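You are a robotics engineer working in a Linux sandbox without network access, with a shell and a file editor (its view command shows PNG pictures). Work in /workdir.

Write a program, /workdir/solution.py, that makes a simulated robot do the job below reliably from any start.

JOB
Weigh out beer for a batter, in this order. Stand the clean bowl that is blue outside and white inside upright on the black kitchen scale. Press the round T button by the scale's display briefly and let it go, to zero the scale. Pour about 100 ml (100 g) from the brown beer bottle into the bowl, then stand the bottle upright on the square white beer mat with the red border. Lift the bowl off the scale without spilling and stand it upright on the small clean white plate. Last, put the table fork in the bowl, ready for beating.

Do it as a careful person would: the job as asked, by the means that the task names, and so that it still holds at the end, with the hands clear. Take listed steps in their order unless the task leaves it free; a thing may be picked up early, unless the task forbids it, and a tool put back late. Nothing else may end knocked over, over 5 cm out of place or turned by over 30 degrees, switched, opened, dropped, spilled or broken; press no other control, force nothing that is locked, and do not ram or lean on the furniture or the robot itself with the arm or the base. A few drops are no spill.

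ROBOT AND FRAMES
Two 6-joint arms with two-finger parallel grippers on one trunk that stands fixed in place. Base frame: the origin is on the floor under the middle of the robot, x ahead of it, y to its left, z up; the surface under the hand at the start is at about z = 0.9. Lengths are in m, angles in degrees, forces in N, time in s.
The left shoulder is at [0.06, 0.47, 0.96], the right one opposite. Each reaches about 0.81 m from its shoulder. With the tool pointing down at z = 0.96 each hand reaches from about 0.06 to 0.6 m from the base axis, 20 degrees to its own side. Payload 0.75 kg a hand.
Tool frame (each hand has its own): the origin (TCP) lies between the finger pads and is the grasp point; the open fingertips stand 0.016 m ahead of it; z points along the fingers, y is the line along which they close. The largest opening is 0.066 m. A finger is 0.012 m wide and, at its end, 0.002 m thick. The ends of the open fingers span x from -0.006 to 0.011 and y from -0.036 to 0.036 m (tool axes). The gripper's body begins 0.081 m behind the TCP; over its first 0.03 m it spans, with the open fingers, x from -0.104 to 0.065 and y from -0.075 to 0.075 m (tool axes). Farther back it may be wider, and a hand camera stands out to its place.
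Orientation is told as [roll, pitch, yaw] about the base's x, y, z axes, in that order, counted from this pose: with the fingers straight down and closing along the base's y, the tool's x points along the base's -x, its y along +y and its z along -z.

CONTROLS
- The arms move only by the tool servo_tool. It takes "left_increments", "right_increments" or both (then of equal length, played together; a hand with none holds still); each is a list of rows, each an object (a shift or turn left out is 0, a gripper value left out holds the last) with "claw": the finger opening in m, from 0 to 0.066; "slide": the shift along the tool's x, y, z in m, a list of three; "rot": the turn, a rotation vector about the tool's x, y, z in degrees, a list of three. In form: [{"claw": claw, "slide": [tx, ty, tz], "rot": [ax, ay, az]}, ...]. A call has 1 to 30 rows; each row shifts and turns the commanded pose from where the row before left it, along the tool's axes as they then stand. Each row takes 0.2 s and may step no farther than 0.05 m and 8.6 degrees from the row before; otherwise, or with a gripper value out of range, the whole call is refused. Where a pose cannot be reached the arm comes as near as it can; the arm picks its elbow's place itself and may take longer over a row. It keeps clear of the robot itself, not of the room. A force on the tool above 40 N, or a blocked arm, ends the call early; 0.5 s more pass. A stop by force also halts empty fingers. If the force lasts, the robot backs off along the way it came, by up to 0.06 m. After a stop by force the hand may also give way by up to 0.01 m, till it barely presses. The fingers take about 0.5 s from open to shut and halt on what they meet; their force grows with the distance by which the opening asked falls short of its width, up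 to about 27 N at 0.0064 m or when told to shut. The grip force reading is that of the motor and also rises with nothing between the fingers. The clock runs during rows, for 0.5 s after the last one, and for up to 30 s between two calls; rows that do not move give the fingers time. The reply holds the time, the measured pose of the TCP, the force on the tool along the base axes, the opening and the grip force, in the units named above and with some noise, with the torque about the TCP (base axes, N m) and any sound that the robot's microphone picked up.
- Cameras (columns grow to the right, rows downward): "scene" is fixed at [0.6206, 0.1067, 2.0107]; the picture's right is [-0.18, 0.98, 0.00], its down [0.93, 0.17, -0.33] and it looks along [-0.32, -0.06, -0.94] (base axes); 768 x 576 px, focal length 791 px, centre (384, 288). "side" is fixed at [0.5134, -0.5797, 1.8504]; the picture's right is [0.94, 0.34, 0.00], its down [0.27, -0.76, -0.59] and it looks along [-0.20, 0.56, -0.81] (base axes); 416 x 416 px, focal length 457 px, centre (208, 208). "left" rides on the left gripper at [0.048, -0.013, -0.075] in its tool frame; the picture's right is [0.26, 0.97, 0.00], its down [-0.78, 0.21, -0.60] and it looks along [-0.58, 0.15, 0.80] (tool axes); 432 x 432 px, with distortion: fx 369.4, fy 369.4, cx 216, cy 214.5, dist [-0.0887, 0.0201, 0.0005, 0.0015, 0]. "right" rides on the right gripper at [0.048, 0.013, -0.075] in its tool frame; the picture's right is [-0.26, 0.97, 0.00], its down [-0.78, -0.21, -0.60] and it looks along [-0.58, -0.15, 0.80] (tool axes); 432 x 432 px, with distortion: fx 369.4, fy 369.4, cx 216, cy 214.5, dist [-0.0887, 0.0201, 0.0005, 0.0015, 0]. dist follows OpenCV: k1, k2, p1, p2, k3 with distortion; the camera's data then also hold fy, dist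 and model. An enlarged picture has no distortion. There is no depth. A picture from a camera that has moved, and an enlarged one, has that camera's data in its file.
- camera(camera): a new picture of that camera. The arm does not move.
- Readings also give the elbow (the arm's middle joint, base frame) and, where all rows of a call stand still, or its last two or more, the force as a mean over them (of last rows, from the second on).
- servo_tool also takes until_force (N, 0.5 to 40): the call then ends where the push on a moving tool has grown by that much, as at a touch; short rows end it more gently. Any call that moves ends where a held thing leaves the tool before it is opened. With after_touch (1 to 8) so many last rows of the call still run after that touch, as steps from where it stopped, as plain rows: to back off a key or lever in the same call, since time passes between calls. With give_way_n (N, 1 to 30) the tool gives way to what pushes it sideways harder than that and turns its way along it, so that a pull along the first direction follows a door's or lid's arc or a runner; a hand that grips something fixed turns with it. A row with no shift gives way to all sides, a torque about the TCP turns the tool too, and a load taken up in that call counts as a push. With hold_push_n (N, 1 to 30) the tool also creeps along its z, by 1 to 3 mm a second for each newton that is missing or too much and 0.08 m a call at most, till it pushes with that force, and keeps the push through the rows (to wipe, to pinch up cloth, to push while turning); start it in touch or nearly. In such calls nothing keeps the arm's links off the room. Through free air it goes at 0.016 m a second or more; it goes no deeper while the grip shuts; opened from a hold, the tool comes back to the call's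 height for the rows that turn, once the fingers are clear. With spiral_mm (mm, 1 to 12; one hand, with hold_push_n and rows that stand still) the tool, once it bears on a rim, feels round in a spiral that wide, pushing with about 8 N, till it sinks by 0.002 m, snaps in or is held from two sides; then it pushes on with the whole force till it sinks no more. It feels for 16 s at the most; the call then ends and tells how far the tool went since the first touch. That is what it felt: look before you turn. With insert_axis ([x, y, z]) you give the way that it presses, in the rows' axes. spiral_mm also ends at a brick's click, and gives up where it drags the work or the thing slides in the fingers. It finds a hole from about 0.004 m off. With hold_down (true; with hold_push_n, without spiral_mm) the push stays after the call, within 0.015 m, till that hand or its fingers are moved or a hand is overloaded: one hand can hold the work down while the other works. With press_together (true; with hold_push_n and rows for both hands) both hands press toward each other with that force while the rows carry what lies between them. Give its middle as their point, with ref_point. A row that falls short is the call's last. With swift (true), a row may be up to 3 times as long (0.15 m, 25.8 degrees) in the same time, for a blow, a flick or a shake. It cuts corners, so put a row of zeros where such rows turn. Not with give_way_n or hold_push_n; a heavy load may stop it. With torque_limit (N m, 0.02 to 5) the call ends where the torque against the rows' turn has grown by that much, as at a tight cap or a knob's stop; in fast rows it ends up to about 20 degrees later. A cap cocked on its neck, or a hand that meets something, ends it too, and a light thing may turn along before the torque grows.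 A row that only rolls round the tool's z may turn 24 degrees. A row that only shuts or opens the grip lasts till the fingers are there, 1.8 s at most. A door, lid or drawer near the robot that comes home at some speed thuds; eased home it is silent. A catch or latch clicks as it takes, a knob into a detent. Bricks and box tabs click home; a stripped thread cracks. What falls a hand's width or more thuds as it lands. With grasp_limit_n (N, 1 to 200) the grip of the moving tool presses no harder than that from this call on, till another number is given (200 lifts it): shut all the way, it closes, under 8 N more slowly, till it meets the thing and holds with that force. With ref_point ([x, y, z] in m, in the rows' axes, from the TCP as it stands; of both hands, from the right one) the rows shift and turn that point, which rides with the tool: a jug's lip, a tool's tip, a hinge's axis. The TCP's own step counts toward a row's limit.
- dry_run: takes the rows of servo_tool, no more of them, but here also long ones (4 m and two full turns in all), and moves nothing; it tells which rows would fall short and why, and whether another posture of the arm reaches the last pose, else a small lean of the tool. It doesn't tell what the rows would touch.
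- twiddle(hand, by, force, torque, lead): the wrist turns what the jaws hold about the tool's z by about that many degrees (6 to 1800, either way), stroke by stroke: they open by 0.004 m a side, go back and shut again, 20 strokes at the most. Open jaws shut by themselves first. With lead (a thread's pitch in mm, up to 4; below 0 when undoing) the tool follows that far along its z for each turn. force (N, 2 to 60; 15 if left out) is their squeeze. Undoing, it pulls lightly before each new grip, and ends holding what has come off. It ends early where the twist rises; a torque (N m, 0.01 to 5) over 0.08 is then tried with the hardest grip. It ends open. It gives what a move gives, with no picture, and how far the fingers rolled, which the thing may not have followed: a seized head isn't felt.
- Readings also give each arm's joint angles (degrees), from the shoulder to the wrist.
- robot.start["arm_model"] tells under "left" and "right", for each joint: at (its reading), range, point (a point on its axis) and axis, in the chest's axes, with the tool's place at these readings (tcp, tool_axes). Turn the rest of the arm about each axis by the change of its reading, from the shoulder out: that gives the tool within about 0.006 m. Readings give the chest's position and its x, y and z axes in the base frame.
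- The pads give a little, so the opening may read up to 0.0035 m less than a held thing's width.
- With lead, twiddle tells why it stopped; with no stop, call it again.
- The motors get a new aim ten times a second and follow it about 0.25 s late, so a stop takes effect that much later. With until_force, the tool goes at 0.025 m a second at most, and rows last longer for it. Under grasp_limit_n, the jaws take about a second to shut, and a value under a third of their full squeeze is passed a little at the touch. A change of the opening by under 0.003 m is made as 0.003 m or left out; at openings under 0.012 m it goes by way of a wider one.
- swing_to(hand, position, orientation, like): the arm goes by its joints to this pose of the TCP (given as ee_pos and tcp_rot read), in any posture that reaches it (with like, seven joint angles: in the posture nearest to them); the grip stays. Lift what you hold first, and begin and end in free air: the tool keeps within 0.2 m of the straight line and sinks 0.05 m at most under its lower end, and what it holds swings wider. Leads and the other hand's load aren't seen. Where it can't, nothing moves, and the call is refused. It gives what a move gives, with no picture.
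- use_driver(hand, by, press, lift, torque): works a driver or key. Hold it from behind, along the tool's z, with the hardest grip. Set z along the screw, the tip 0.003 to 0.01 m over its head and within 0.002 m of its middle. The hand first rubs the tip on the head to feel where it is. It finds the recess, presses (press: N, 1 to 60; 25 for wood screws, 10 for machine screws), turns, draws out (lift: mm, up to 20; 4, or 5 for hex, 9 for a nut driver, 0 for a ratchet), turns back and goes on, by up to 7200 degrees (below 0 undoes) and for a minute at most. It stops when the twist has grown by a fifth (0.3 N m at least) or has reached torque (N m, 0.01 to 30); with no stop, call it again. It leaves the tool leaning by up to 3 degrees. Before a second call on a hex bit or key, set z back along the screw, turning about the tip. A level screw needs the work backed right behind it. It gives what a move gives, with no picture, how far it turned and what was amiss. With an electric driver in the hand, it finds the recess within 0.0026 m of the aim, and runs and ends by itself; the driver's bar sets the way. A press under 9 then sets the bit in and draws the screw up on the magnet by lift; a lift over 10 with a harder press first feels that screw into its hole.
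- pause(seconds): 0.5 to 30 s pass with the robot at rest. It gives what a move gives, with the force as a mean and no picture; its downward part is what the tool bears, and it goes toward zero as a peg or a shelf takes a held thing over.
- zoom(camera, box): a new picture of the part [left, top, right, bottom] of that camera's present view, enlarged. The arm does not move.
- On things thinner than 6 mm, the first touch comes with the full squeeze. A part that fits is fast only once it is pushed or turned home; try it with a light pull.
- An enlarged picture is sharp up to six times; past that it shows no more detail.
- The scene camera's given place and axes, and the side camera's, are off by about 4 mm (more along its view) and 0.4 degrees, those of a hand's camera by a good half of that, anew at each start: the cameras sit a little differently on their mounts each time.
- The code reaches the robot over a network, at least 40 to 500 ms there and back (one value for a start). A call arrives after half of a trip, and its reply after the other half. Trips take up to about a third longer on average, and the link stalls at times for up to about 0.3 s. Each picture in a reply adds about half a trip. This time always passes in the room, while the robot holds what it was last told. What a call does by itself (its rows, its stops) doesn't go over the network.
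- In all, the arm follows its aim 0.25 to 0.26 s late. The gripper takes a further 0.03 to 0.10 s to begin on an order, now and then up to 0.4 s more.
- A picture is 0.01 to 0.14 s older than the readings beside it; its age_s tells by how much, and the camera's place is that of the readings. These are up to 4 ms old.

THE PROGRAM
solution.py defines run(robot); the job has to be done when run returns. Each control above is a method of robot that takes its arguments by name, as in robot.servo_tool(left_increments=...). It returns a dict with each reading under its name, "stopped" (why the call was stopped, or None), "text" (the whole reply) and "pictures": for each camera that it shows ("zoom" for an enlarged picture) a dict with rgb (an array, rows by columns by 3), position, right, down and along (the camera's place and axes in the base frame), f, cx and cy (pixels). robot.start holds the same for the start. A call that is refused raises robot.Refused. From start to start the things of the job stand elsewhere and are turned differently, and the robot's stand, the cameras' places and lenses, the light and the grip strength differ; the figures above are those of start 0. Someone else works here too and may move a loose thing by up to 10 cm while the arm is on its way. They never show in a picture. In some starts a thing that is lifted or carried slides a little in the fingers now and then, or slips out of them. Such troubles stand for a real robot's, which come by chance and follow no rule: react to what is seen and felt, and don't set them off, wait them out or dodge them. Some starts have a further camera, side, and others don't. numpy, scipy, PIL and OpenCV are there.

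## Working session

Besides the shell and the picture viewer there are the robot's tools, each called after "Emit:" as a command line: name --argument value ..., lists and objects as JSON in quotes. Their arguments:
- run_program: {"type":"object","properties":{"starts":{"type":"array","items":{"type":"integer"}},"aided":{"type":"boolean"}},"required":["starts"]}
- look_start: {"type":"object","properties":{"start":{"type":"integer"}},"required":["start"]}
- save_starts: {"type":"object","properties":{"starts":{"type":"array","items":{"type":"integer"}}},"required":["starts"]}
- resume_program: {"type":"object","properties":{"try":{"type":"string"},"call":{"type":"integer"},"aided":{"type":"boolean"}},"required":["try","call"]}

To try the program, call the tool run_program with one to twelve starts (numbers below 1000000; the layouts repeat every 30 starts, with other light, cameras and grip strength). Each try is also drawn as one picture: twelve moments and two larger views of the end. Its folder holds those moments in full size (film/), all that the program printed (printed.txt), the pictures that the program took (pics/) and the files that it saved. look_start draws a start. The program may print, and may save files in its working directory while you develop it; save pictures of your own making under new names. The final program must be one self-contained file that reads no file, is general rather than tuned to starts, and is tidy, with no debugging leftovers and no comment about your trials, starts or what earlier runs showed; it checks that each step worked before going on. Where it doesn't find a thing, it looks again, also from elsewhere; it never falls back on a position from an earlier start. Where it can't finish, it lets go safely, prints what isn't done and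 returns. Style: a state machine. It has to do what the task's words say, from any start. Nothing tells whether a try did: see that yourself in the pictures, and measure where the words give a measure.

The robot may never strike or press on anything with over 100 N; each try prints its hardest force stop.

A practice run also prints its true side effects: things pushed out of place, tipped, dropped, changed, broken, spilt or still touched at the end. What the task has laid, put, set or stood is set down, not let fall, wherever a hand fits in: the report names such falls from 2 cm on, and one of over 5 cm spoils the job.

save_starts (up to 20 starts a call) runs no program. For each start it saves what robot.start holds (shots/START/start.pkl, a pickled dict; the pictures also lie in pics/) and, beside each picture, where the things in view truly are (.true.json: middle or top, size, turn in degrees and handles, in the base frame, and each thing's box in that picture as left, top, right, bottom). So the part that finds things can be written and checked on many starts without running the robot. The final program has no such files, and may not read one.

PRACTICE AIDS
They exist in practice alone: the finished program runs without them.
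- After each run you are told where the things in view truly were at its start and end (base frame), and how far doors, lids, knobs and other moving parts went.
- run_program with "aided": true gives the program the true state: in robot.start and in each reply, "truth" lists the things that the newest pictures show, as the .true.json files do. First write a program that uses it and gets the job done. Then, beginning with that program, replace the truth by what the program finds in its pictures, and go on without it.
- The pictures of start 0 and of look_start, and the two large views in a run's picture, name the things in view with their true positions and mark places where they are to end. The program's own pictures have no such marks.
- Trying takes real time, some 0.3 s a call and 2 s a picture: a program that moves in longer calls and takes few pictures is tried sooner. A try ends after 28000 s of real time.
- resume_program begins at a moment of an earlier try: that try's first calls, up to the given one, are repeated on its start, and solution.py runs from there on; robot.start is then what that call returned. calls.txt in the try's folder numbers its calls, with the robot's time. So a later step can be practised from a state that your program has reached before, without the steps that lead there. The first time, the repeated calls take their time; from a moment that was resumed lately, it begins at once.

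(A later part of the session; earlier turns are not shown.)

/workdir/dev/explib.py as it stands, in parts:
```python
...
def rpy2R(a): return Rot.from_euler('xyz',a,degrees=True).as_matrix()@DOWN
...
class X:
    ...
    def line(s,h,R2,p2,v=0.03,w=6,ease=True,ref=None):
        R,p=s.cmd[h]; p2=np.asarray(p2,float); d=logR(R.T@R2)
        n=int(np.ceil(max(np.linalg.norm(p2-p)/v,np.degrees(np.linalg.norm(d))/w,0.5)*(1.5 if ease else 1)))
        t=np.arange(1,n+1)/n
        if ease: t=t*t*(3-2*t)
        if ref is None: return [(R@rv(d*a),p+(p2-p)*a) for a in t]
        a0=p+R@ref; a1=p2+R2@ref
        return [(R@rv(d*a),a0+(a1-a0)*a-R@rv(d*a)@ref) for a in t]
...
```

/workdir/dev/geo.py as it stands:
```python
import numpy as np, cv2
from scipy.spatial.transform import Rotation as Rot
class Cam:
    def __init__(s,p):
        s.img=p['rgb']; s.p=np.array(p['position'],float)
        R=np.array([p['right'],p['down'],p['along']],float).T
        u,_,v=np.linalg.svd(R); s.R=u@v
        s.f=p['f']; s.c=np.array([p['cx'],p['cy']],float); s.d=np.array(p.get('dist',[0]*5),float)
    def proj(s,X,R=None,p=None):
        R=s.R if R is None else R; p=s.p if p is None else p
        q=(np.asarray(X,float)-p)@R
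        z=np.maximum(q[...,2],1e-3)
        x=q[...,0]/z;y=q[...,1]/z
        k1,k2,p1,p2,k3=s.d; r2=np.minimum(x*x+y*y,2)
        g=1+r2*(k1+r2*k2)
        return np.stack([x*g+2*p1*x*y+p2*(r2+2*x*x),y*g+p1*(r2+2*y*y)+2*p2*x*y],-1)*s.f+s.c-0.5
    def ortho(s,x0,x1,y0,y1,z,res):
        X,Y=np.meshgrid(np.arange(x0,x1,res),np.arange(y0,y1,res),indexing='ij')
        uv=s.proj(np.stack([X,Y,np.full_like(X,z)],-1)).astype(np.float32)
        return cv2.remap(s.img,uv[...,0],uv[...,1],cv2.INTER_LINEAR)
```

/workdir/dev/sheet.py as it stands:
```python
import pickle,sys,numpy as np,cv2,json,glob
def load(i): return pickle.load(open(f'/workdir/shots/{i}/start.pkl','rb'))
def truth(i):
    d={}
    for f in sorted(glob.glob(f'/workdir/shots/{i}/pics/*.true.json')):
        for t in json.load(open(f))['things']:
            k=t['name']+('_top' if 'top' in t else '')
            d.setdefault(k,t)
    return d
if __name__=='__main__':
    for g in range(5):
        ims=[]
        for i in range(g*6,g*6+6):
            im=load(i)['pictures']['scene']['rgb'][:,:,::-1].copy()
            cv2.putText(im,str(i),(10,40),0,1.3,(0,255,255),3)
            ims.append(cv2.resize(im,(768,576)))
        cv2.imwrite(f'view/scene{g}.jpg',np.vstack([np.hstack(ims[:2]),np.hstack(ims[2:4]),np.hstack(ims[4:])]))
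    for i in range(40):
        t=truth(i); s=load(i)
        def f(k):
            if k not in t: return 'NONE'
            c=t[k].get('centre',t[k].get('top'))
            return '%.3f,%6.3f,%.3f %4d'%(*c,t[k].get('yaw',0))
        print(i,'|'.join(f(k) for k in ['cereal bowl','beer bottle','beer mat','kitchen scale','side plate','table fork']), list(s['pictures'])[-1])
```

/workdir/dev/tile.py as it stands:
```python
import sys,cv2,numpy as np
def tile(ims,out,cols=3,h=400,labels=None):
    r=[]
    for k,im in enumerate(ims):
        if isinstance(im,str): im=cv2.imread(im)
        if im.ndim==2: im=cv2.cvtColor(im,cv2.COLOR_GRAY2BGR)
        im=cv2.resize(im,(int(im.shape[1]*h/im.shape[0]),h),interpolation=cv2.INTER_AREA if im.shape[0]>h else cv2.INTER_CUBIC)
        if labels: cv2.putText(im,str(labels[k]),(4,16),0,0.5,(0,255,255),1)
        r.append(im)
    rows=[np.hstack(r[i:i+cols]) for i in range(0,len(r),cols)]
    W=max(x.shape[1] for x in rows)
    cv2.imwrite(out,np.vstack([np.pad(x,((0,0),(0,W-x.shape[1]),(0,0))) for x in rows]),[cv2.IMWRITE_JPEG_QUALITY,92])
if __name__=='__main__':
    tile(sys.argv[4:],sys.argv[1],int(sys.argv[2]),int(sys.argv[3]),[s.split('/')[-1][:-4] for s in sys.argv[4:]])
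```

```bash
cd /workdir; cat > dev/t3.py <<'E'
import pickle,cv2,numpy as np
from tile import tile
L=pickle.load(open('runs/004_start0/log.pkl','rb'))
base=set(L[0]['r'])
seen=set()
for e in L:
    ks=[k for k in e['r'] if k not in base and k not in seen and 'times' not in k]
    for k in ks: print(e['tag'],repr(k),e['r'][k]); seen.add(k)
ims=[];lab=[]
for s in (0,1):
  L=pickle.load(open(f'runs/004_start{s}/log.pkl','rb'))
  for e in L:
    if e['tag'] in('cam side clear','zoom side cereal bowl','zoom side table fork','zoom side beer bottle','zoom side kitchen scale'):
        ims.append(list(e['r']['pictures'].values())[0]['rgb'][:,:,::-1].copy())
tile(ims,'view/a.jpg',5,320)
E
python3 dev/t3.py
```

```text
cam scene  'taken' 
move "left joints allow a turn about the tool's z of" [170.0, -170.0]
move "right joints allow a turn about the tool's z of" [170.0, -170.0]
move 'left_mean force' [-2.47, -5.76, -5.89]
move 'right_mean force' [-1.02, -0.55, 4.93]
move 'left hand out of reach, approached as far as the arm can' row 4 (row 4: joint 5 at its end (1 is at the shoulder); short by 0.004 m and 1.0 degrees)
```

View /workdir/view/a.jpg

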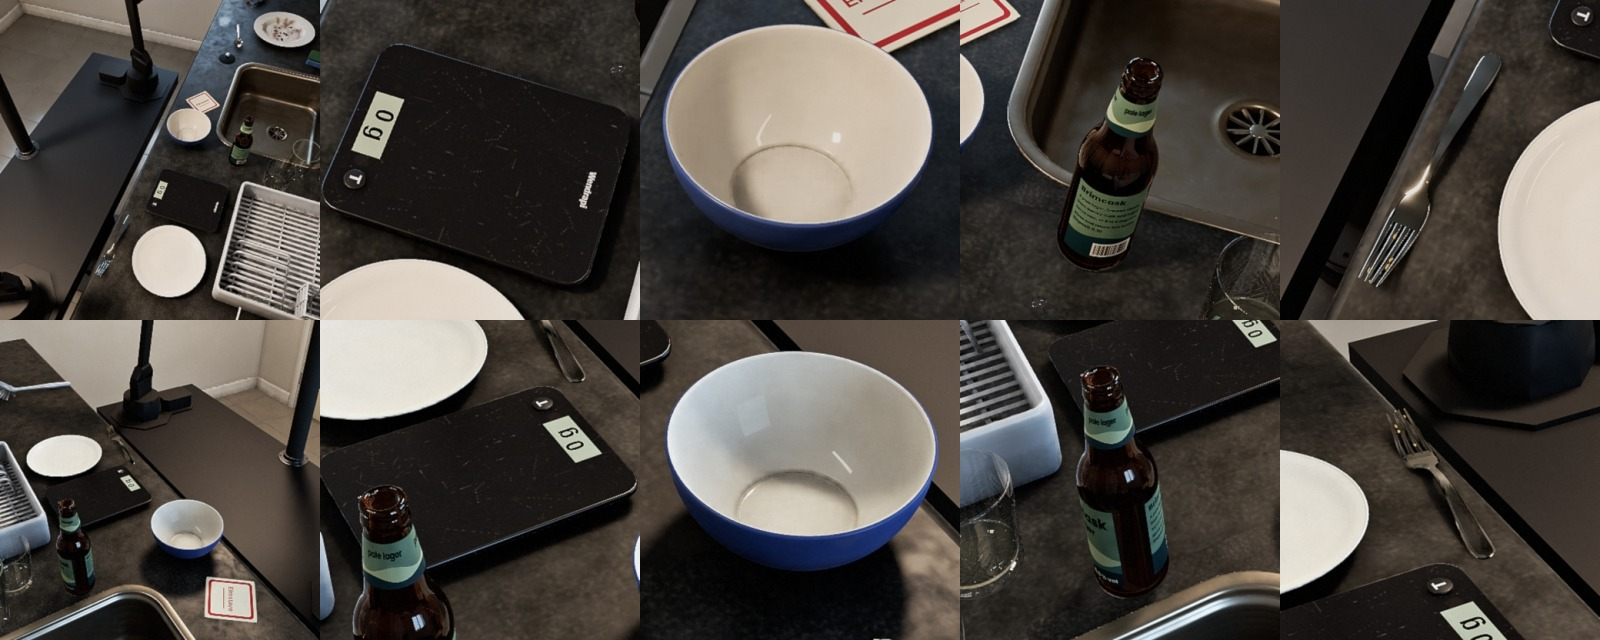

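```bash
cd /workdir; cat > dev/logs.py <<'E'
import pickle,numpy as np,glob
def loadlog(d): return pickle.load(open(f'/workdir/runs/{d}/log.pkl','rb'))
def pic(e): return list(e['r']['pictures'].values())[0]
def find(L,tag): return [e for e in L if e['tag'].strip()==tag]
def truths(r):
    t=r.get('truth',[]); t=t['things'] if isinstance(t,dict) else t
    return {a['name']+('_top' if 'top' in a else ''):a for a in t}
E
cat > dev/t4.py <<'E'
from logs import *
from geo import *
from sheet import truth
from tile import tile
ims=[]
for s in (0,1,4):
    L=loadlog(f'004_start{s}'); T=truth(s)
    c=Cam(pic(find(L,'zoom scene kitchen scale')[0])); x,y,_=T['kitchen scale']['centre']
    o=c.ortho(x-.13,x+.13,y-.11,y+.11,.918,.00025)
    g=cv2.cvtColor(o,cv2.COLOR_RGB2GRAY)
    n,lab,st,ce=cv2.connectedComponentsWithStats((g>110).astype(np.uint8))
    for k in range(1,n):
        if st[k,4]>150 and st[k,4]<40000:
            P=np.argwhere(lab==k).astype(np.float32)*.25+[-130,-110]
            print(s,st[k,4],np.round(cv2.minAreaRect(P.astype(np.float32))[0],1),np.round(cv2.minAreaRect(P.astype(np.float32))[1],1),round(cv2.minAreaRect(P.astype(np.float32))[2],2))
    if s==0:
        o2=(255*(o/255.)**.5).astype(np.uint8)[:,:,::-1].copy()
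        for k in range(0,1040,40): cv2.line(o2,(0,k),(15,k),(0,255,255)); cv2.line(o2,(k,0),(k,15),(0,255,255))
        ims.append(o2)
    c=Cam(pic(find(L,'zoom scene beer mat')[0])); x,y,_=T['beer mat']['centre']
    o=c.ortho(x-.09,x+.09,y-.09,y+.09,.902,.00025)
    g=o[:,:,0]; red=(o[:,:,0].astype(int)-o[:,:,1])>60
    for m in (g>120,red):
        n,lab,st,ce=cv2.connectedComponentsWithStats(m.astype(np.uint8)); k=1+np.argmax(st[1:,4])
        P=(np.argwhere(lab==k)*.25-90).astype(np.float32); r=cv2.minAreaRect(P); print('mat',np.round(r[0],1),np.round(r[1],1),round(r[2],1),st[k,4]/16)
    if s==0: ims.append(o[:,:,::-1].copy())
tile(ims,'view/a.jpg',2,520)
E
python3 dev/t4.py
```

```text
0 12142 [-120.6  -39.9] [65.2 18.8] 90.0
0 1917 [-125.4   14.5] [18.5  9.2] 90.0
0 14983 [-100.2  -90.5] [40.7 37.9] 10.54
0 565 [-107.3  -68.4] [ 7.3 36.1] 19.98
0 19772 [-88.1  -2. ] [24.6 60.6] 0.31
0 1738 [-90.2 -58.9] [12.8 13. ] 90.0
0 554 [-87.5 -10.8] [5. 8.] 90.0
0 720 [-85.9   7.8] [ 4.5 10.8] 90.0
0 6532 [   8.5 -106.2] [ 7.5 76.5] 90.0
0 2310 [88.  -1.4] [33.8  7.5] 90.0
mat [-3.  -2.3] [94.2 94.3] 51.6 8830.1875
mat [-2.9 -2.2] [83. 83.] 51.6 1532.875
1 242 [-106.1  -75.8] [ 3.2 18.6] 41.19
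1 19414 [-89.8   0.5] [60.5 24.5] 90.0
1 1302 [-90.8 -56.9] [14.  10.3] 17.65
1 181 [-84.5  84.5] [23.5  0.5] 1.06
1 518 [-89.4  -8.1] [4.8 7.8] 90.0
1 683 [-87.6  10.4] [ 4.2 10.8] 90.0
1 161 [-57.2  84.5] [22.   0.5] -0.0
1 192 [-33.   84.8] [23.   0.5] -0.0
1 10624 [   7.2 -104.6] [10.8 90. ] 90.0
1 455 [ 4.8 84.9] [48.   0.8] -0.0
1 159 [40.2 85. ] [21.   0.5] 0.0
1 876 [86.  -8.7] [ 6.7 13.5] 7.43
1 1292 [87.   8.5] [ 5.9 19.9] 1.82
mat [-5.7  0.4] [94.3 94.4] 52.8 8827.4375
mat [-5.5  0.6] [83.1 83.2] 52.8 1544.4375
4 19056 [-86.    4.1] [60.3 24.3] 89.75
4 995 [-87.4 -53.3] [13.7 10. ] 14.04
4 485 [-85.5  -4.8] [4.5 7.5] 90.0
4 630 [-83.8  13.8] [ 4.  10.5] 90.0
4 14667 [   9.9 -103.4] [13.2 99.8] 90.0
4 621 [89.6 -5.2] [11.   5.8] 90.0
4 484 [91.   5.1] [8.2 5.5] 90.0
4 203 [90.4 11.8] [4.  4.2] 90.0
4 424 [90.9 17.1] [7.2 5.2] 90.0
mat [0.9 4.6] [94.8 94.4] 77.8 8876.375
mat [1.  4.9] [83.3 83.2] 77.9 1553.5625
```

View /workdir/view/a.jpg

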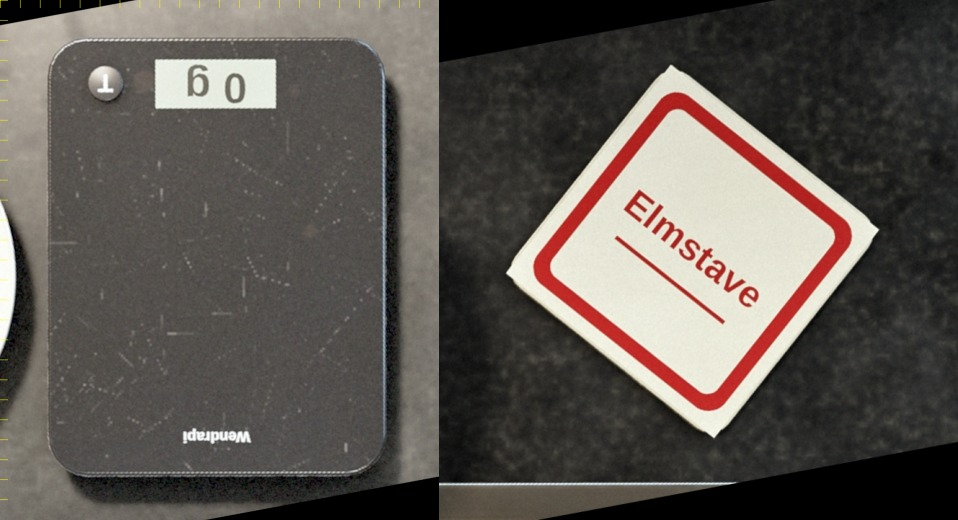

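```bash
cd /workdir; cat > dev/fit0.py <<'E'
from geo import *
def rv(v): return Rot.from_rotvec(v).as_matrix()
def circle(r,z,n=72):
    a=np.arange(n)*2*np.pi/n; N=np.stack([np.cos(a),np.sin(a),0*a],1)
    return N*r+[0,0,z],N
def rect(cx,cy,a,b,z,n=10,cut=.85):
    P=[];N=[]
    for t in np.linspace(-cut,cut,n):
        for s in(-1,1):
            P+=[[cx+s*a/2,cy+t*b/2,z],[cx+t*a/2,cy+s*b/2,z]]; N+=[[s,0,0],[0,s,0]]
    return np.array(P),np.array(N,float)
def place(sh,x,y,yaw=0):
    R=rv([0,0,yaw]); return sh[0]@R.T+[x,y,0],sh[1]@R.T
def samp(im,uv): return cv2.remap(im,uv[...,0].astype(np.float32),uv[...,1].astype(np.float32),cv2.INTER_LINEAR,borderMode=cv2.BORDER_REPLICATE)
def normals(c,P,N,R,p):
    uv=c.proj(P,R,p); T=np.cross(N,[0,0,1.])
    t=c.proj(P+T*1e-4,R,p)-uv; n=np.stack([t[:,1],-t[:,0]],1); n/=np.linalg.norm(n,axis=1,keepdims=True)+1e-12
    n*=np.sign(((c.proj(P+N*1e-4,R,p)-uv)*n).sum(1))[:,None]
    return uv,n
def inside(c,uv,m=4):
    H,W=c.img.shape[:2]; return (uv[...,0]>m)&(uv[...,0]<W-1-m)&(uv[...,1]>m)&(uv[...,1]<H-1-m)
def fitcam(c,P,N,mask=None,coarse=50,dbg=None):
    g=c.img[:,:,0].astype(np.float32)
    R,p=c.R.copy(),c.p.copy()
    uv,n=normals(c,P,N,R,p)
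    if coarse:
        gb=cv2.GaussianBlur(g,(0,0),3); gx=cv2.Sobel(gb,-1,1,0)/8; gy=cv2.Sobel(gb,-1,0,1)/8
        if mask is not None: gx*=~mask; gy*=~mask
        s=np.arange(-coarse,coarse+1,3); S=np.stack(np.meshgrid(s,s),-1).reshape(-1,1,2)
        best=None
        for roll in np.radians([-4,-2,0,2,4]):
            R2=R@rv([0,0,roll]); uv,n=normals(c,P,N,R2,p); q=uv+S
            sc=(np.clip(-(samp(gx,q)*n[:,0]+samp(gy,q)*n[:,1]),0,10)*inside(c,q)).sum(1)
            k=sc.argmax()
            if best is None or sc[k]>best[0]: best=(sc[k],R2,S[k,0])
        R=best[1]@rv([best[2][1]/c.f,-best[2][0]/c.f,0])
    g=cv2.GaussianBlur(g,(0,0),.8)
    x=np.r_[Rot.from_matrix(R@c.R.T).as_rotvec(),0,0,0]
    pose=lambda x:(rv(x[:3])@c.R,c.p+x[3:])
    W0=np.diag(1/np.array([.1,.1,.1,.03,.03,.03])**2)
    for w in(12,9,6,4,3,3):
        R,p=pose(x); uv,n=normals(c,P,N,R,p)
        t=np.arange(-w-1,w+1.1,.5); q=uv[:,None]+n[:,None]*t[:,None]
        pr=samp(g,q); d=pr[:,:-4]-pr[:,4:]; t=t[2:-2]
        k=np.clip(d.argmax(1),1,len(t)-2); i=np.arange(len(k)); a,b,e=d[i,k-1],d[i,k],d[i,k+1]
        off=t[k]+.5*np.clip(.5*(a-e)/np.minimum(a-2*b+e,-1e-6),-1,1); m=uv+n*off[:,None]
        ok=(b>25)&inside(c,m)&inside(c,uv)&(abs(off)<w-.5)
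        if mask is not None: ok&=samp(mask.astype(np.float32),m[None])[0]<.01
        if ok.sum()<15: return None
        res=lambda x:((c.proj(P[ok],*pose(x))-m[ok])*n[ok]).sum(1)
        for _ in range(4):
            r=res(x); J=np.stack([(res(x+1e-5*v)-r)/1e-5 for v in np.eye(6)],1)
            wt=1/(1+(r/(w/4))**2)/.5**2
            H=J.T@(J*wt[:,None])+W0; x=x-np.linalg.solve(H,J.T@(wt*r)+W0@x)
    r=res(x)
    if dbg is not None:
        im=c.img[:,:,::-1].copy()
        for a in c.proj(P): cv2.circle(im,tuple(np.round(a).astype(int)),1,(0,0,255),-1)
        for a,o in zip(c.proj(P,*pose(x)),ok): cv2.circle(im,tuple(np.round(a).astype(int)),1,(0,255,0) if o else (255,0,0),-1)
        dbg.append(im)
    return dict(R=pose(x)[0],p=pose(x)[1],cov=np.linalg.inv(H),n=int((abs(r)<1).sum()),rms=np.median(abs(r)),x=x)
def world(T,rb=.0735,rp=.099,zp=.919):
    out=[place(circle(rb,.9675),*T['cereal bowl']['centre'][:2]),place(circle(rp,zp,90),*T['side plate']['centre'][:2]),
      place(rect(0,0,.094,.094,.902,14),*T['beer mat']['centre'][:2],np.radians(T['beer mat']['yaw'])),place(rect(-.086,0,.024,.06,.9185,10),*T['kitchen scale']['centre'][:2])]
    return np.vstack([o[0] for o in out]),np.vstack([o[1] for o in out])
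E
cat > dev/t5.py <<'E'
from logs import *
from fit0 import *
from sheet import truth,load
from tile import tile
# radii from the start pictures
for rb,rp in((.0725,.098),(.0735,.099),(.0745,.0995),(.073,.100)):
    rs=[]
    for i in range(0,40,3):
        if i==3: continue
        s=load(i); T=truth(i); c=Cam(s['pictures']['scene']); r=fitcam(c,*world(T,rb,rp),coarse=12); rs.append([r['n'],r['rms']])
    print(rb,rp,np.mean(rs,0))
dbg=[]
L=loadlog('004_start0'); T=truth(0)
for e in L:
    if e['tag'].endswith(' cal'):
        c=Cam(pic(e)); r=fitcam(c,*world(T),dbg=dbg)
tile(dbg[::3],'view/a.jpg',6,260)
E
python3 dev/t5.py
```

```text
0.0725 0.098 [192.76923077   0.40552814]
0.0735 0.099 [243.07692308   0.3160567 ]
0.0745 0.0995 [2.51615385e+02 2.49132688e-01]
0.073 0.1 [2.38923077e+02 2.17528070e-01]
```

View /workdir/view/a.jpg

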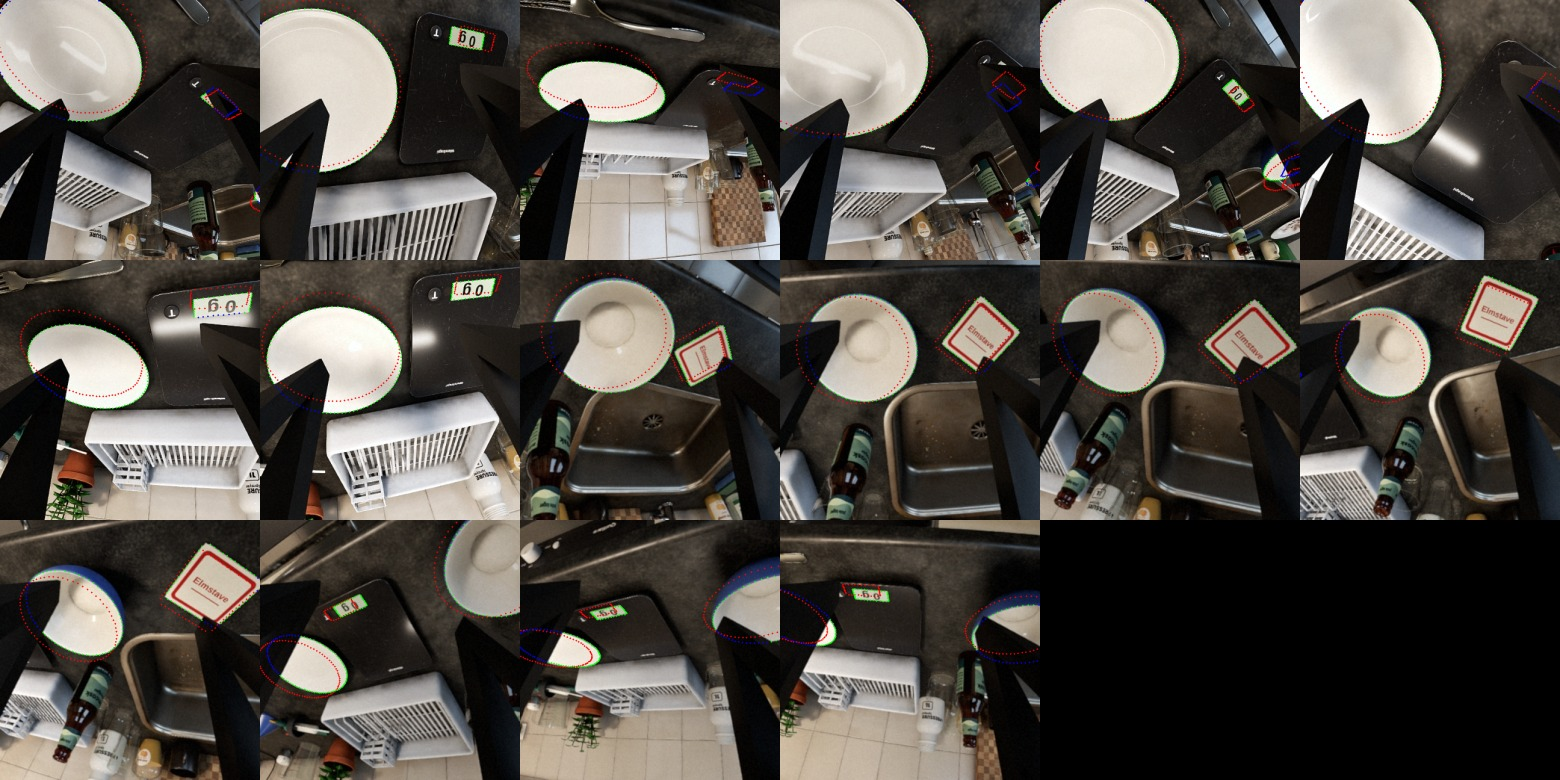

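```bash
cd /workdir; cat > dev/t6.py <<'E'
from logs import *
from fit0 import *
from sheet import truth,load
import fit0
from explib import rpy2R
np.set_printoptions(precision=1,suppress=True,linewidth=200)
data=[]
for s in (0,1,4):
    L=loadlog(f'004_start{s}'); T=truth(s)
    for e in L:
        if e['tag'].endswith(' cal'): data.append((s,e['tag'].split()[1],Cam(pic(e)),T,e['state']))
import sys
def W(T,rb,zb,rp,zp):
    out=[place(circle(rb,zb),*T['cereal bowl']['centre'][:2]),place(circle(rp,zp,90),*T['side plate']['centre'][:2]),
      place(rect(0,0,.094,.094,.902,14),*T['beer mat']['centre'][:2],np.radians(T['beer mat']['yaw'])),place(rect(-.086,0,.024,.06,.9185,10),*T['kitchen scale']['centre'][:2])]
    return np.vstack([o[0] for o in out]),np.vstack([o[1] for o in out])
if 0:
  for par in [(.0725,.9675,.1,.919),(.0735,.9675,.0995,.919),(.0745,.9675,.1,.917),(.0735,.966,.1,.9205),(.0735,.969,.1005,.919)]:
    out={'left':[],'right':[]}
    for s,h,c,T,st in data[::2]:
        r=fitcam(c,*W(T,*par))
        if r: out[h].append([r['n'],r['rms']*100])
    print(par,np.mean(out['left'],0),np.mean(out['right'],0))
res=[]
for s,h,c,T,st in data:
    r=fitcam(c,*W(T,.0735,.9675,.1,.919))
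    if not r: continue
    R=rpy2R(st[h+'_tcp_rot']); p=np.array(st[h+'_ee_pos'])
    dR=rv(r['x'][:3]); pt=r['p']+dR@(p-c.p)
    sd=np.sqrt(np.diag(r['cov']))
    res.append(dict(s=s,h=h,st=st,R=R,p=p,Rt=dR@R,pt=pt,cov=r['cov'],cp=c.p,x=r['x'],n=r['n'],rms=r['rms']))
    if s==0 and np.degrees(sd[:3].max())<.25: print(h,np.array(st[h+'_joint angles'])[[0,1,3,4,5,6]],'dp',(pt-p)*1e3,'rot base',np.degrees(r['x'][:3]),'tool',np.degrees(R.T@r['x'][:3]),r['n'],round(r['rms'],2))
pickle.dump(res,open('dev/cal.pkl','wb'))
E
python3 dev/t6.py; sed -i 's/^if 0:/if 1:/' dev/t6.py;  python3 dev/t6.py | head -5; sed -i 's/^if 1:/if 0:/' dev/t6.py
```

```text
right [ 52.4 -11.7  95.6  -8.9  85.5  -4.6] dp [-4.7 -2.3  2.2] rot base [ 2.   2.8 -3. ] tool [-2.8  0.4  3.5] 68 0.08
right [ 30.8 -39.9 130.3  14.3  60.  -24.1] dp [-3.6 -0.8  5.1] rot base [ 3.   3.  -3.2] tool [-1.9 -0.6  4.9] 72 0.13
right [ 50.  -30.6 100.8   2.6  88.   24.9] dp [-6.2  1.2  4.4] rot base [ 1.7  3.2 -2.4] tool [-1.9  1.5  3.6] 116 0.07
right [ 62.9  25.4  61.3 -20.2 106.6  39.2] dp [-4.1 -2.5 -1.3] rot base [ 1.5  1.7 -3.2] tool [-1.8  2.3  2.6] 88 0.16
right [ 31.5  -6.2  78.7  16.4 102.1   9.4] dp [-1.6 -0.1  6.9] rot base [ 1.7  2.7 -2.3] tool [-2.5  0.9  2.8] 116 0.09
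right [ 64.3 -19.9 102.4 -10.4  75.4  65.5] dp [-5.9 -0.5  0.2] rot base [ 1.6  3.3 -3. ] tool [-0.4  2.3  4.1] 106 0.08
right [ 28.   -1.7  97.2  20.6  77.9 -10.5] dp [-0.6 -2.   6.8] rot base [ 2.2  2.7 -3.3] tool [-2.7 -0.2  3.9] 78 0.1
right [ 83.    2.9  97.7 -35.7  82.4  88.9] dp [-4.8 -5.5 -4.1] rot base [ 1.7  2.6 -3.6] tool [0.6 2.9 3.7] 104 0.16
right [ 28.3  -6.   81.3  11.2 101.2 -31.3] dp [-0.1 -1.6  5.9] rot base [ 2.   2.4 -2.3] tool [-2.7 -1.   2.7] 121 0.11
right [ 34.  -10.8 104.   14.3  73.1   0.3] dp [-2.3 -0.6  6.1] rot base [ 2.1  3.  -3.3] tool [-2.5  0.5  4.2] 92 0.11
right [ 72.5  14.8  67.1 -19.9 103.6  63.9] dp [-4.5 -2.8 -1.6] rot base [ 1.4  2.3 -3. ] tool [-0.8  2.8  2.8] 109 0.15
right [ 17.8 -20.2 112.8  21.9  73.1 -57.6] dp [ 0.8 -2.8  7.5] rot base [ 2.7  2.7 -2.9] tool [-1.8 -1.8  4.1] 112 0.19
right [ 72.5 -10.3  83.  -13.9  97.7  54.6] dp [-6.  -1.  -0.2] rot base [ 1.1  2.9 -2.7] tool [-1.   2.5  3.1] 117 0.09
right [54.8 -9.8 90.4 -3.4 85.5 40.8] dp [-5.  -0.1  2.1] rot base [ 1.7  2.9 -2.9] tool [-1.6  2.1  3.6] 116 0.1
right [ 63.7 -10.2 104.8 -24.2  79.2  -3.7] dp [-5.3 -3.6 -0.6] rot base [ 2.   2.6 -3.6] tool [-2.8  0.6  3.8] 111 0.12
right [59.6 -7.1 74.8 -2.6 98.  61.6] dp [-5.5  0.1  1.4] rot base [ 1.4  2.8 -2.3] tool [-0.8  2.3  3. ] 114 0.07
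left [ 57.1  15.   55.6  -6.4 125.3  65.2] dp [-2.6 -5.9 -3.2] rot base [-1.5 -0.2 -0.4] tool [ 1.5 -0.   0.4] 112 0.39
left [ 29.3  -1.8  77.4  -0.8 117.4 -36.8] dp [-1.4 -3.6 -1.9] rot base [-1.9 -1.3 -0. ] tool [-0.5 -2.2  0.2] 154 0.29
left [ 66.6 -13.2  91.3 -12.4 101.4  74.6] dp [-4.  -6.  -0.4] rot base [-1.5  0.4 -0.6] tool [1.5 0.6 0.3] 105 0.29
left [ 30.3 -10.4  88.8   1.3 109.4 -22.4] dp [-2.  -4.5 -1.1] rot base [-1.7 -1.4  0. ] tool [-0.1 -2.3  0.1] 125 0.27
left [  3.9 -13.4  78.1  30.9 120.   31. ] dp [ 1.3 -4.3  1.7] rot base [-1.  -1.4  0.7] tool [ 1.3 -1.3  0.2] 110 0.11
left [ 27.3 -24.2  99.5  10.8 100.3  16.1] dp [-0.7 -5.   1.2] rot base [-1.4 -1.2  0.2] tool [ 1.1 -1.5  0. ] 106 0.18
left [ 46.3 -11.   88.    0.8  98.9  73.8] dp [-1.5 -5.6  1.3] rot base [-1.6 -0.3 -0.1] tool [1.6 0.5 0. ] 88 0.39
left [ 45.3 -22.4  96.9  -1.1 102.   24. ] dp [-1.4 -4.8  1.7] rot base [-1.8 -0.3 -0.4] tool [ 1.6 -0.9  0.3] 107 0.17
left [ 23.1  -6.   69.2  10.  125.5  -6. ] dp [ 0.8 -5.4 -0.5] rot base [-1.3 -1.1  0. ] tool [ 0.4 -1.6  0.3] 115 0.16
left [ 44.6 -19.7  94.   -1.1 104.7  18.5] dp [-1.5 -5.2  0.9] rot base [-1.8 -0.4 -0.4] tool [ 1.5 -1.1  0.3] 107 0.21
left [ 19.3 -35.5 111.5  13.1  94.3  -5. ] dp [ 1.  -3.3  2.7] rot base [-1.5 -1.1  0.1] tool [ 0.8 -1.7  0.1] 105 0.14
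left [ 77.7 -24.  106.6 -19.   99.2  53.6] dp [-5.7 -5.4 -0.7] rot base [-1.6  0.7 -0.8] tool [ 1.8 -0.1  0.3] 112 0.17
left [ 87.6   0.9  77.2 -22.2 100.1  34.4] dp [-7.3 -7.1  2.8] rot base [-1.6  1.2 -0.3] tool [ 2.  -0.4 -0.3] 146 0.24
left [ 60.5   3.8  63.4   2.1 105.1  18. ] dp [-2.  -5.3  2.9] rot base [-2.1  0.5  0. ] tool [ 1.9 -1.1 -0.2] 129 0.23
left [ 37.1 -12.4  95.9  19.9  84.3 -20. ] dp [-0.2 -3.6  3.2] rot base [-1.9 -0.3  0.9] tool [ 0.5 -2.  -0.6] 154 0.31
left [ 89.4 -10.8  99.2 -24.6  80.5  54.9] dp [-9.4 -5.6  3.1] rot base [-1.6  1.4 -0.2] tool [ 2.   0.2 -0.7] 102 0.36
left [ 45.7  10.5  65.3   9.7 101.8 -21.7] dp [-2.1 -4.9  2.9] rot base [-1.9 -0.3  0.5] tool [ 0.3 -1.9 -0.3] 146 0.22
left [48.3  1.  80.6 12.3 88.9  4.5] dp [-1.1 -4.6  3.7] rot base [-2.   0.1  0.6] tool [ 1.4 -1.5 -0.5] 118 0.26
left [ 90.6   4.7  74.9 -23.3  93.3  72.8] dp [-3.7 -2.8  2.1] rot base [-2.3  1.7 -0.7] tool [ 2.7  1.1 -0.5] 82 0.3
left [ 90.5  -4.9  96.8 -29.1  85.4  38. ] dp [-10.2  -6.6   2.1] rot base [-1.4  1.4 -0.1] tool [ 1.9 -0.2 -0.7] 156 0.27
left [ 79.2 -17.6  97.3 -14.1  84.3  32.8] dp [-7.1 -5.3  5.1] rot base [-1.9  1.1 -0.1] tool [ 2.  -0.5 -0.7] 132 0.36
(0.0725, 0.9675, 0.1, 0.919) [120.7  30.7] [87.1 11.5]
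(0.0735, 0.9675, 0.0995, 0.919) [124.4  24.9] [86.7 13.3]
(0.0745, 0.9675, 0.1, 0.917) [120.4  22.7] [86.4 12.6]
(0.0735, 0.966, 0.1, 0.9205) [122.3  28. ] [87.3  9.7]
(0.0735, 0.969, 0.1005, 0.919) [127.6  19. ] [87.  12.7]
```

```bash
cd /workdir; sed -i 's/W(T,.0735,.9675,.1,.919))/W(T,.074,.9685,.1,.9205))/' dev/t6.py; python3 dev/t6.py >/dev/null; cat > dev/kin0.py <<'E'
import numpy as np
from scipy.spatial.transform import Rotation as Rot
def rv(v): return Rot.from_rotvec(v).as_matrix()
J=[0,1,3,4,5,6]
def fk(model,q,chest=np.array([0,0,.96])):
    at=np.radians(np.array(model['at'])[J]); P=np.array(model['point'])[J]+chest; A=np.array(model['axis'])[J]
    A=A/np.linalg.norm(A,axis=1,keepdims=True)
    R=np.eye(3); t=np.zeros(3); os=[];ax=[]
    for j in range(6):
        o=R@P[j]+t; a=R@A[j]; os.append(o); ax.append(a)
        Q=rv(a*(q[j]-at[j])); R=Q@R; t=Q@(t-o)+o
    return R@np.array(model['tool_axes']).T,R@(np.array(model['tcp'])+chest)+t,np.array(os),np.array(ax)
def grav(R,p,os,ax,load=0):
    ms=[(.8,(os[1]*.3+os[2]*.7),1),(.75,(os[2]*.4+os[4]*.6),2),(.15,os[4]+R[:,2]*.05,4),(.7,p+R@[-.01,0,-.11],5),(load,p,5)]
    return np.array([sum(ax[j]@np.cross(c-os[j],[0,0,-9.81*m]) for m,c,k in ms if k>=j) for j in range(6)])
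E
cat > dev/t7.py <<'E'
import pickle
from kin0 import *
from sheet import load
np.set_printoptions(precision=2,suppress=True,linewidth=200)
res=pickle.load(open('dev/cal.pkl','rb'))
for s in (0,1,4):
  for h in('right','left'):
    model=load(s)['arm_model'][h]
    D=[r for r in res if r['s']==s and r['h']==h and r['n']>60 and r['rms']<.45]
    for name in('off','off+sag','off+sag+back'):
        A=[];b=[];Wt=[];sh=[]
        for r in D:
            q=np.radians(np.array(r['st'][h+'_joint angles'])[J]); R,p,os,ax=fk(model,q)
            Jc=np.vstack([ax.T,np.cross(ax,r['cp']-os).T]); tau=grav(R,p,os,ax)
            M=np.zeros((6,6)); M[:3,:3]=R; M[3:,3:]=R
            Jt=np.vstack([np.cross(ax,p-os).T,ax.T]); fr=Jt.T@np.r_[r['st'][h+'_contact_force'],r['st'][h+'_torque']]
            A.append(np.hstack([Jc,M,Jc*tau*(name!='off'),Jc*np.sign(fr)*('back' in name)])); b.append(r['x'])
            Wt.append(np.linalg.inv(r['cov']+np.diag([.002]*3+[.0007]*3)**2))
        pri=np.r_[[.05]*6,[.003]*3,[.0015]*3,[.02]*6,[.01]*6]
        H=np.diag(pri**-2)+sum(a.T@w@a for a,w in zip(A,Wt)); x=np.linalg.solve(H,sum(a.T@w@v for a,w,v in zip(A,Wt,b)))
        e=np.array([v-a@x for a,v in zip(A,b)]); chi=np.array([v@w@v for v,w in zip(e,Wt)])
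        print(s,h,name,len(D),'chi',round(np.median(chi),1),'off',np.degrees(x[:6]),'sag',np.degrees(x[12:18]),'back',np.degrees(x[18:]),'res',np.degrees(np.median(abs(e[:,:3]),0)),1e3*np.median(abs(e[:,3:]),0))
    print('    mount',np.degrees(x[6:9]),x[9:12]*1e3,'fk-read',(p-r['p'])*1e3)
E
python3 dev/t7.py
```

```text
0 right off 21 chi 2.4 off [-1.09 -0.03 -0.12  2.76  0.42  2.14] sag [0. 0. 0. 0. 0. 0.] back [0. 0. 0. 0. 0. 0.] res [0.09 0.11 0.05] [0.35 1.03 0.86]
0 right off+sag 21 chi 2.1 off [-1.1  -0.02  1.23  2.75  0.41  2.14] sag [ 0.   -0.01 -0.35  0.17  0.38 -0.01] back [0. 0. 0. 0. 0. 0.] res [0.08 0.1  0.04] [0.32 1.05 0.5 ]
0 right off+sag+back 21 chi 2.3 off [-1.1  -0.01  1.4   2.75  0.39  2.14] sag [ 0.   -0.   -0.39  0.16  0.44 -0.03] back [ 0.01 -0.03  0.03 -0.01 -0.04  0.  ] res [0.09 0.1  0.04] [0.34 1.02 0.56]
    mount [0.01 0.02 0.02] [ 2.09 -0.58 -3.43] fk-read [-0.2  -0.31 -0.  ]
0 left off 23 chi 11.8 off [ 0.21 -0.49  0.44  1.12 -1.78  0.41] sag [0. 0. 0. 0. 0. 0.] back [0. 0. 0. 0. 0. 0.] res [0.19 0.11 0.15] [0.73 2.17 1.09]
0 left off+sag 23 chi 10.2 off [ 0.19 -0.82  1.21  1.1  -1.68  0.38] sag [ 0.    0.06 -0.2   0.62  0.14  0.39] back [0. 0. 0. 0. 0. 0.] res [0.19 0.11 0.13] [0.94 2.2  0.68]
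0 left off+sag+back 23 chi 9.7 off [ 0.18 -0.87  1.56  1.14 -1.67  0.36] sag [ 0.    0.07 -0.29  0.6   0.12  0.26] back [-0.02 -0.03 -0.01 -0.01 -0.02  0.07] res [0.18 0.1  0.14] [0.98 2.16 0.7 ]
    mount [-0.11 -0.19  0.  ] [ 1.35 -0.34 -0.79] fk-read [0.02 0.05 0.15]
1 right off 20 chi 8.8 off [ 0.69  0.6  -0.42 -2.22  0.09  2.55] sag [0. 0. 0. 0. 0. 0.] back [0. 0. 0. 0. 0. 0.] res [0.14 0.1  0.28] [1.09 1.72 0.67]
1 right off+sag 20 chi 7.5 off [ 0.65  0.98  0.69 -2.2   0.13  2.52] sag [ 0.   -0.07 -0.3   0.21  0.14 -0.72] back [0. 0. 0. 0. 0. 0.] res [0.08 0.11 0.3 ] [0.93 1.55 0.66]
1 right off+sag+back 20 chi 9.2 off [ 0.59  0.92  0.32 -2.25  0.05  2.48] sag [ 0.   -0.08 -0.16  0.22 -0.08 -1.09] back [-0.17 -0.02  0.1  -0.03 -0.02 -0.21] res [0.09 0.13 0.31] [1.2  1.44 0.73]
    mount [ 0.11  0.21 -0.04] [-2.09  4.18 -1.64] fk-read [ 0.14 -0.    0.08]
1 left off 23 chi 13.5 off [ 0.14 -0.05 -0.29  0.52 -0.31  2.84] sag [0. 0. 0. 0. 0. 0.] back [0. 0. 0. 0. 0. 0.] res [0.2  0.14 0.13] [1.5  1.75 1.08]
1 left off+sag 23 chi 8.1 off [ 0.18 -0.55 -1.32  0.51 -0.36  2.89] sag [ 0.    0.09  0.3  -0.05 -0.09  0.46] back [0. 0. 0. 0. 0. 0.] res [0.14 0.14 0.12] [1.34 1.11 1.21]
1 left off+sag+back 23 chi 7.8 off [ 0.17 -0.61 -1.07  0.54 -0.34  2.84] sag [ 0.    0.1   0.24 -0.05 -0.09  0.18] back [-0.03 -0.03 -0.01 -0.04 -0.    0.09] res [0.13 0.13 0.11] [1.25 1.08 1.2 ]
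    mount [-0.22 -0.    0.01] [-1.29 -0.93  1.4 ] fk-read [-0.22 -0.14 -0.27]
4 right off 24 chi 9.5 off [ 0.73 -0.12  0.31 -1.53 -0.97  3.78] sag [0. 0. 0. 0. 0. 0.] back [0. 0. 0. 0. 0. 0.] res [0.14 0.11 0.34] [0.6  1.86 0.88]
4 right off+sag 24 chi 9.7 off [ 0.74 -0.13  0.7  -1.54 -0.82  3.77] sag [ 0.    0.   -0.14  0.33  0.28  4.88] back [0. 0. 0. 0. 0. 0.] res [0.14 0.11 0.39] [0.74 1.8  0.68]
4 right off+sag+back 24 chi 12.2 off [ 0.83 -0.1   0.78 -1.63 -0.77  3.87] sag [ 0.    0.01 -0.16  0.51  0.38  6.03] back [ 0.19  0.02 -0.    0.11 -0.02 -0.21] res [0.14 0.12 0.45] [1.06 2.1  0.64]
    mount [-0.01 -0.01  0.02] [ 5.3   0.73 -3.68] fk-read [-0.19  0.36  0.04]
4 left off 24 chi 4.3 off [ 0.15 -0.34 -0.05 -0.18  0.15  0.33] sag [0. 0. 0. 0. 0. 0.] back [0. 0. 0. 0. 0. 0.] res [0.11 0.08 0.1 ] [0.81 0.88 0.76]
4 left off+sag 24 chi 4.0 off [ 0.15 -0.39  0.2  -0.2   0.21  0.32] sag [ 0.    0.01 -0.08  0.36  0.53  0.72] back [0. 0. 0. 0. 0. 0.] res [0.06 0.08 0.1 ] [0.79 0.83 0.73]
4 left off+sag+back 24 chi 4.0 off [ 0.15 -0.41  0.41 -0.2   0.21  0.32] sag [ 0.    0.01 -0.15  0.35  0.59  0.74] back [-0.02 -0.01 -0.03 -0.    0.04  0.02] res [0.07 0.08 0.12] [0.72 0.72 0.74]
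    mount [-0.07 -0.18  0.02] [-0.57 -1.88  2.59] fk-read [-0.25 -0.34  0.49]
```

```bash
cd /workdir; cat > dev/kin.py <<'E'
UPPER=np.array([.06,0,.3]); FORE=.3; HAND=.2
def Ry(a): c,s=np.cos(a),np.sin(a); return np.array([[c,0,s],[0,1,0],[-s,0,c]])
def Rz(a): c,s=np.cos(a),np.sin(a); return np.array([[c,-s,0],[s,c,0],[0,0,1]])
def SH(h): return np.array([.06,.47 if h=='left' else -.47,.96])
def SG(h): return np.array([-1,1,1,-1,1,-1]) if h=='left' else np.ones(6)
def jq(st,h): return np.radians(np.array(st[h+'_joint angles'])[[0,1,3,4,5,6]])*SG(h)
def fk(h,q,full=False):
    A=Rz(q[0]); F=A@Ry(q[1]+q[2]); E=SH(h)+A@Ry(q[1])@UPPER; W=E+F[:,2]*FORE
    G=F@Rz(q[3]); R=G@Ry(q[4])@Rz(q[5]); p=W+R[:,2]*HAND
    if full:
        ax=np.array([[0,0,1],A[:,1],A[:,1],F[:,2],G[:,1],R[:,2]]); os=np.array([SH(h),SH(h),E,W,W,W])
        return R,p,np.vstack([np.cross(ax,p-os).T,ax.T])
    return R,p
def wrap(a): return (a+np.pi)%(2*np.pi)-np.pi
def ik(h,R,p,near):
    w=p-R[:,2]*HAND-SH(h); d=np.linalg.norm(w); L=np.linalg.norm(UPPER)
    if d>L+FORE-1e-4: return None
    q1=np.arctan2(w[1],w[0]); el=np.arctan2(np.hypot(w[0],w[1]),w[2])
    up=el-np.arccos((L*L+d*d-FORE**2)/(2*L*d)); fo=el+np.arccos((FORE**2+d*d-L*L)/(2*FORE*d))
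    q2=up-np.arctan2(UPPER[0],UPPER[2]); M=(Rz(q1)@Ry(fo)).T@R
    a,b,c=np.arctan2(M[1,2],M[0,2]),np.arccos(np.clip(M[2,2],-1,1)),np.arctan2(M[2,1],-M[2,0])
    S=[np.array([q1,q2,fo-q2,a,b,c]),np.array([q1,q2,fo-q2,wrap(a+np.pi),-b,wrap(c+np.pi)])]
    return min(S,key=lambda s:abs(s-near).sum())
E
cat > dev/t8.py <<'E'
from logs import *
exec(open('dev/explib.py').read()); exec(open('dev/kin.py').read())
np.set_printoptions(precision=2,suppress=True,linewidth=200)
for s in (0,1,4):
    L=loadlog(f'004_start{s}'); h='right'; D=[];Tq=[];dq=[];prev=None
    for e in L:
        if e['tag']=='cam right cal':
            st=e['state']; q0=jq(st,h); R=rpy2R(st[h+'_tcp_rot']); p=np.array(st[h+'_ee_pos']); q=ik(h,R,p,q0); qc=ik(h,*e['cmd'][h],q0)
            if qc is None: continue
            Jm=fk(h,q,True)[2]; tau=Jm.T@np.r_[st[h+'_mean force'],st[h+'_torque']]
            if prev is not None: D.append(qc-q);Tq.append(tau);dq.append(q-prev)
            prev=q
    D=np.degrees(D);Tq=np.array(Tq);dq=np.array(dq)
    print(s,'ik-read',np.degrees(q-q0))
    for j in range(6):
        A=np.c_[Tq[:,j],np.ones(len(D))]; x=np.linalg.lstsq(A,D[:,j],rcond=None)[0]
        B=np.c_[np.sign(dq[:,j]),np.ones(len(D))]; y=np.linalg.lstsq(B,D[:,j],rcond=None)[0]
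        print('  j',j,'deg/Nm,off',x,'res',(D[:,j]-A@x).std().round(2),'| fric,off deg',y,'res',(D[:,j]-B@y).std().round(2),'tau max',abs(Tq[:,j]).max().round(2))
E
python3 dev/t8.py
```

```text
0 ik-read [-0.01 -0.07  0.05 -0.   -0.05  0.1 ]
  j 0 deg/Nm,off [-0.08 -0.39] res 0.26 | fric,off deg [ 0.12 -0.4 ] res 0.24 tau max 1.76
  j 1 deg/Nm,off [-0.07 -0.41] res 0.74 | fric,off deg [ 0.48 -0.47] res 0.56 tau max 2.58
  j 2 deg/Nm,off [-0.04 -0.05] res 0.28 | fric,off deg [ 0.17 -0.07] res 0.28 tau max 5.08
  j 3 deg/Nm,off [0.04 0.62] res 0.23 | fric,off deg [0.08 0.62] res 0.21 tau max 0.78
  j 4 deg/Nm,off [ 0.01 -0.1 ] res 0.27 | fric,off deg [ 0.02 -0.09] res 0.27 tau max 3.29
  j 5 deg/Nm,off [-1.96 -0.39] res 0.29 | fric,off deg [ 0.2 -0.4] res 0.22 tau max 0.08
1 ik-read [-0.   -0.1   0.08  0.01  0.    0.07]
  j 0 deg/Nm,off [-0.05 -0.35] res 0.21 | fric,off deg [ 0.1  -0.36] res 0.2 tau max 1.89
  j 1 deg/Nm,off [-0.   -0.51] res 0.79 | fric,off deg [ 0.52 -0.58] res 0.6 tau max 3.29
  j 2 deg/Nm,off [-0.07 -0.06] res 0.25 | fric,off deg [ 0.32 -0.09] res 0.25 tau max 5.72
  j 3 deg/Nm,off [-0.27  0.62] res 0.26 | fric,off deg [0.16 0.61] res 0.23 tau max 0.9
  j 4 deg/Nm,off [ 0.03 -0.15] res 0.24 | fric,off deg [ 0.08 -0.15] res 0.24 tau max 3.8
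  j 5 deg/Nm,off [-2.98 -0.33] res 0.28 | fric,off deg [ 0.19 -0.32] res 0.24 tau max 0.09
4 ik-read [-0.04 -0.19  0.16 -0.06 -0.09  0.09]
  j 0 deg/Nm,off [0.01 0.43] res 0.35 | fric,off deg [-0.08  0.43] res 0.34 tau max 1.71
  j 1 deg/Nm,off [0.2  0.06] res 0.65 | fric,off deg [0.45 0.2 ] res 0.51 tau max 2.36
  j 2 deg/Nm,off [-0.08 -0.27] res 0.27 | fric,off deg [ 0.24 -0.33] res 0.33 tau max 4.88
  j 3 deg/Nm,off [-0.12 -0.4 ] res 0.28 | fric,off deg [ 0.04 -0.41] res 0.28 tau max 0.74
  j 4 deg/Nm,off [0.1  0.04] res 0.2 | fric,off deg [0.15 0.08] res 0.24 tau max 2.91
  j 5 deg/Nm,off [-1.92  0.21] res 0.38 | fric,off deg [0.03 0.18] res 0.39 tau max 0.13
```

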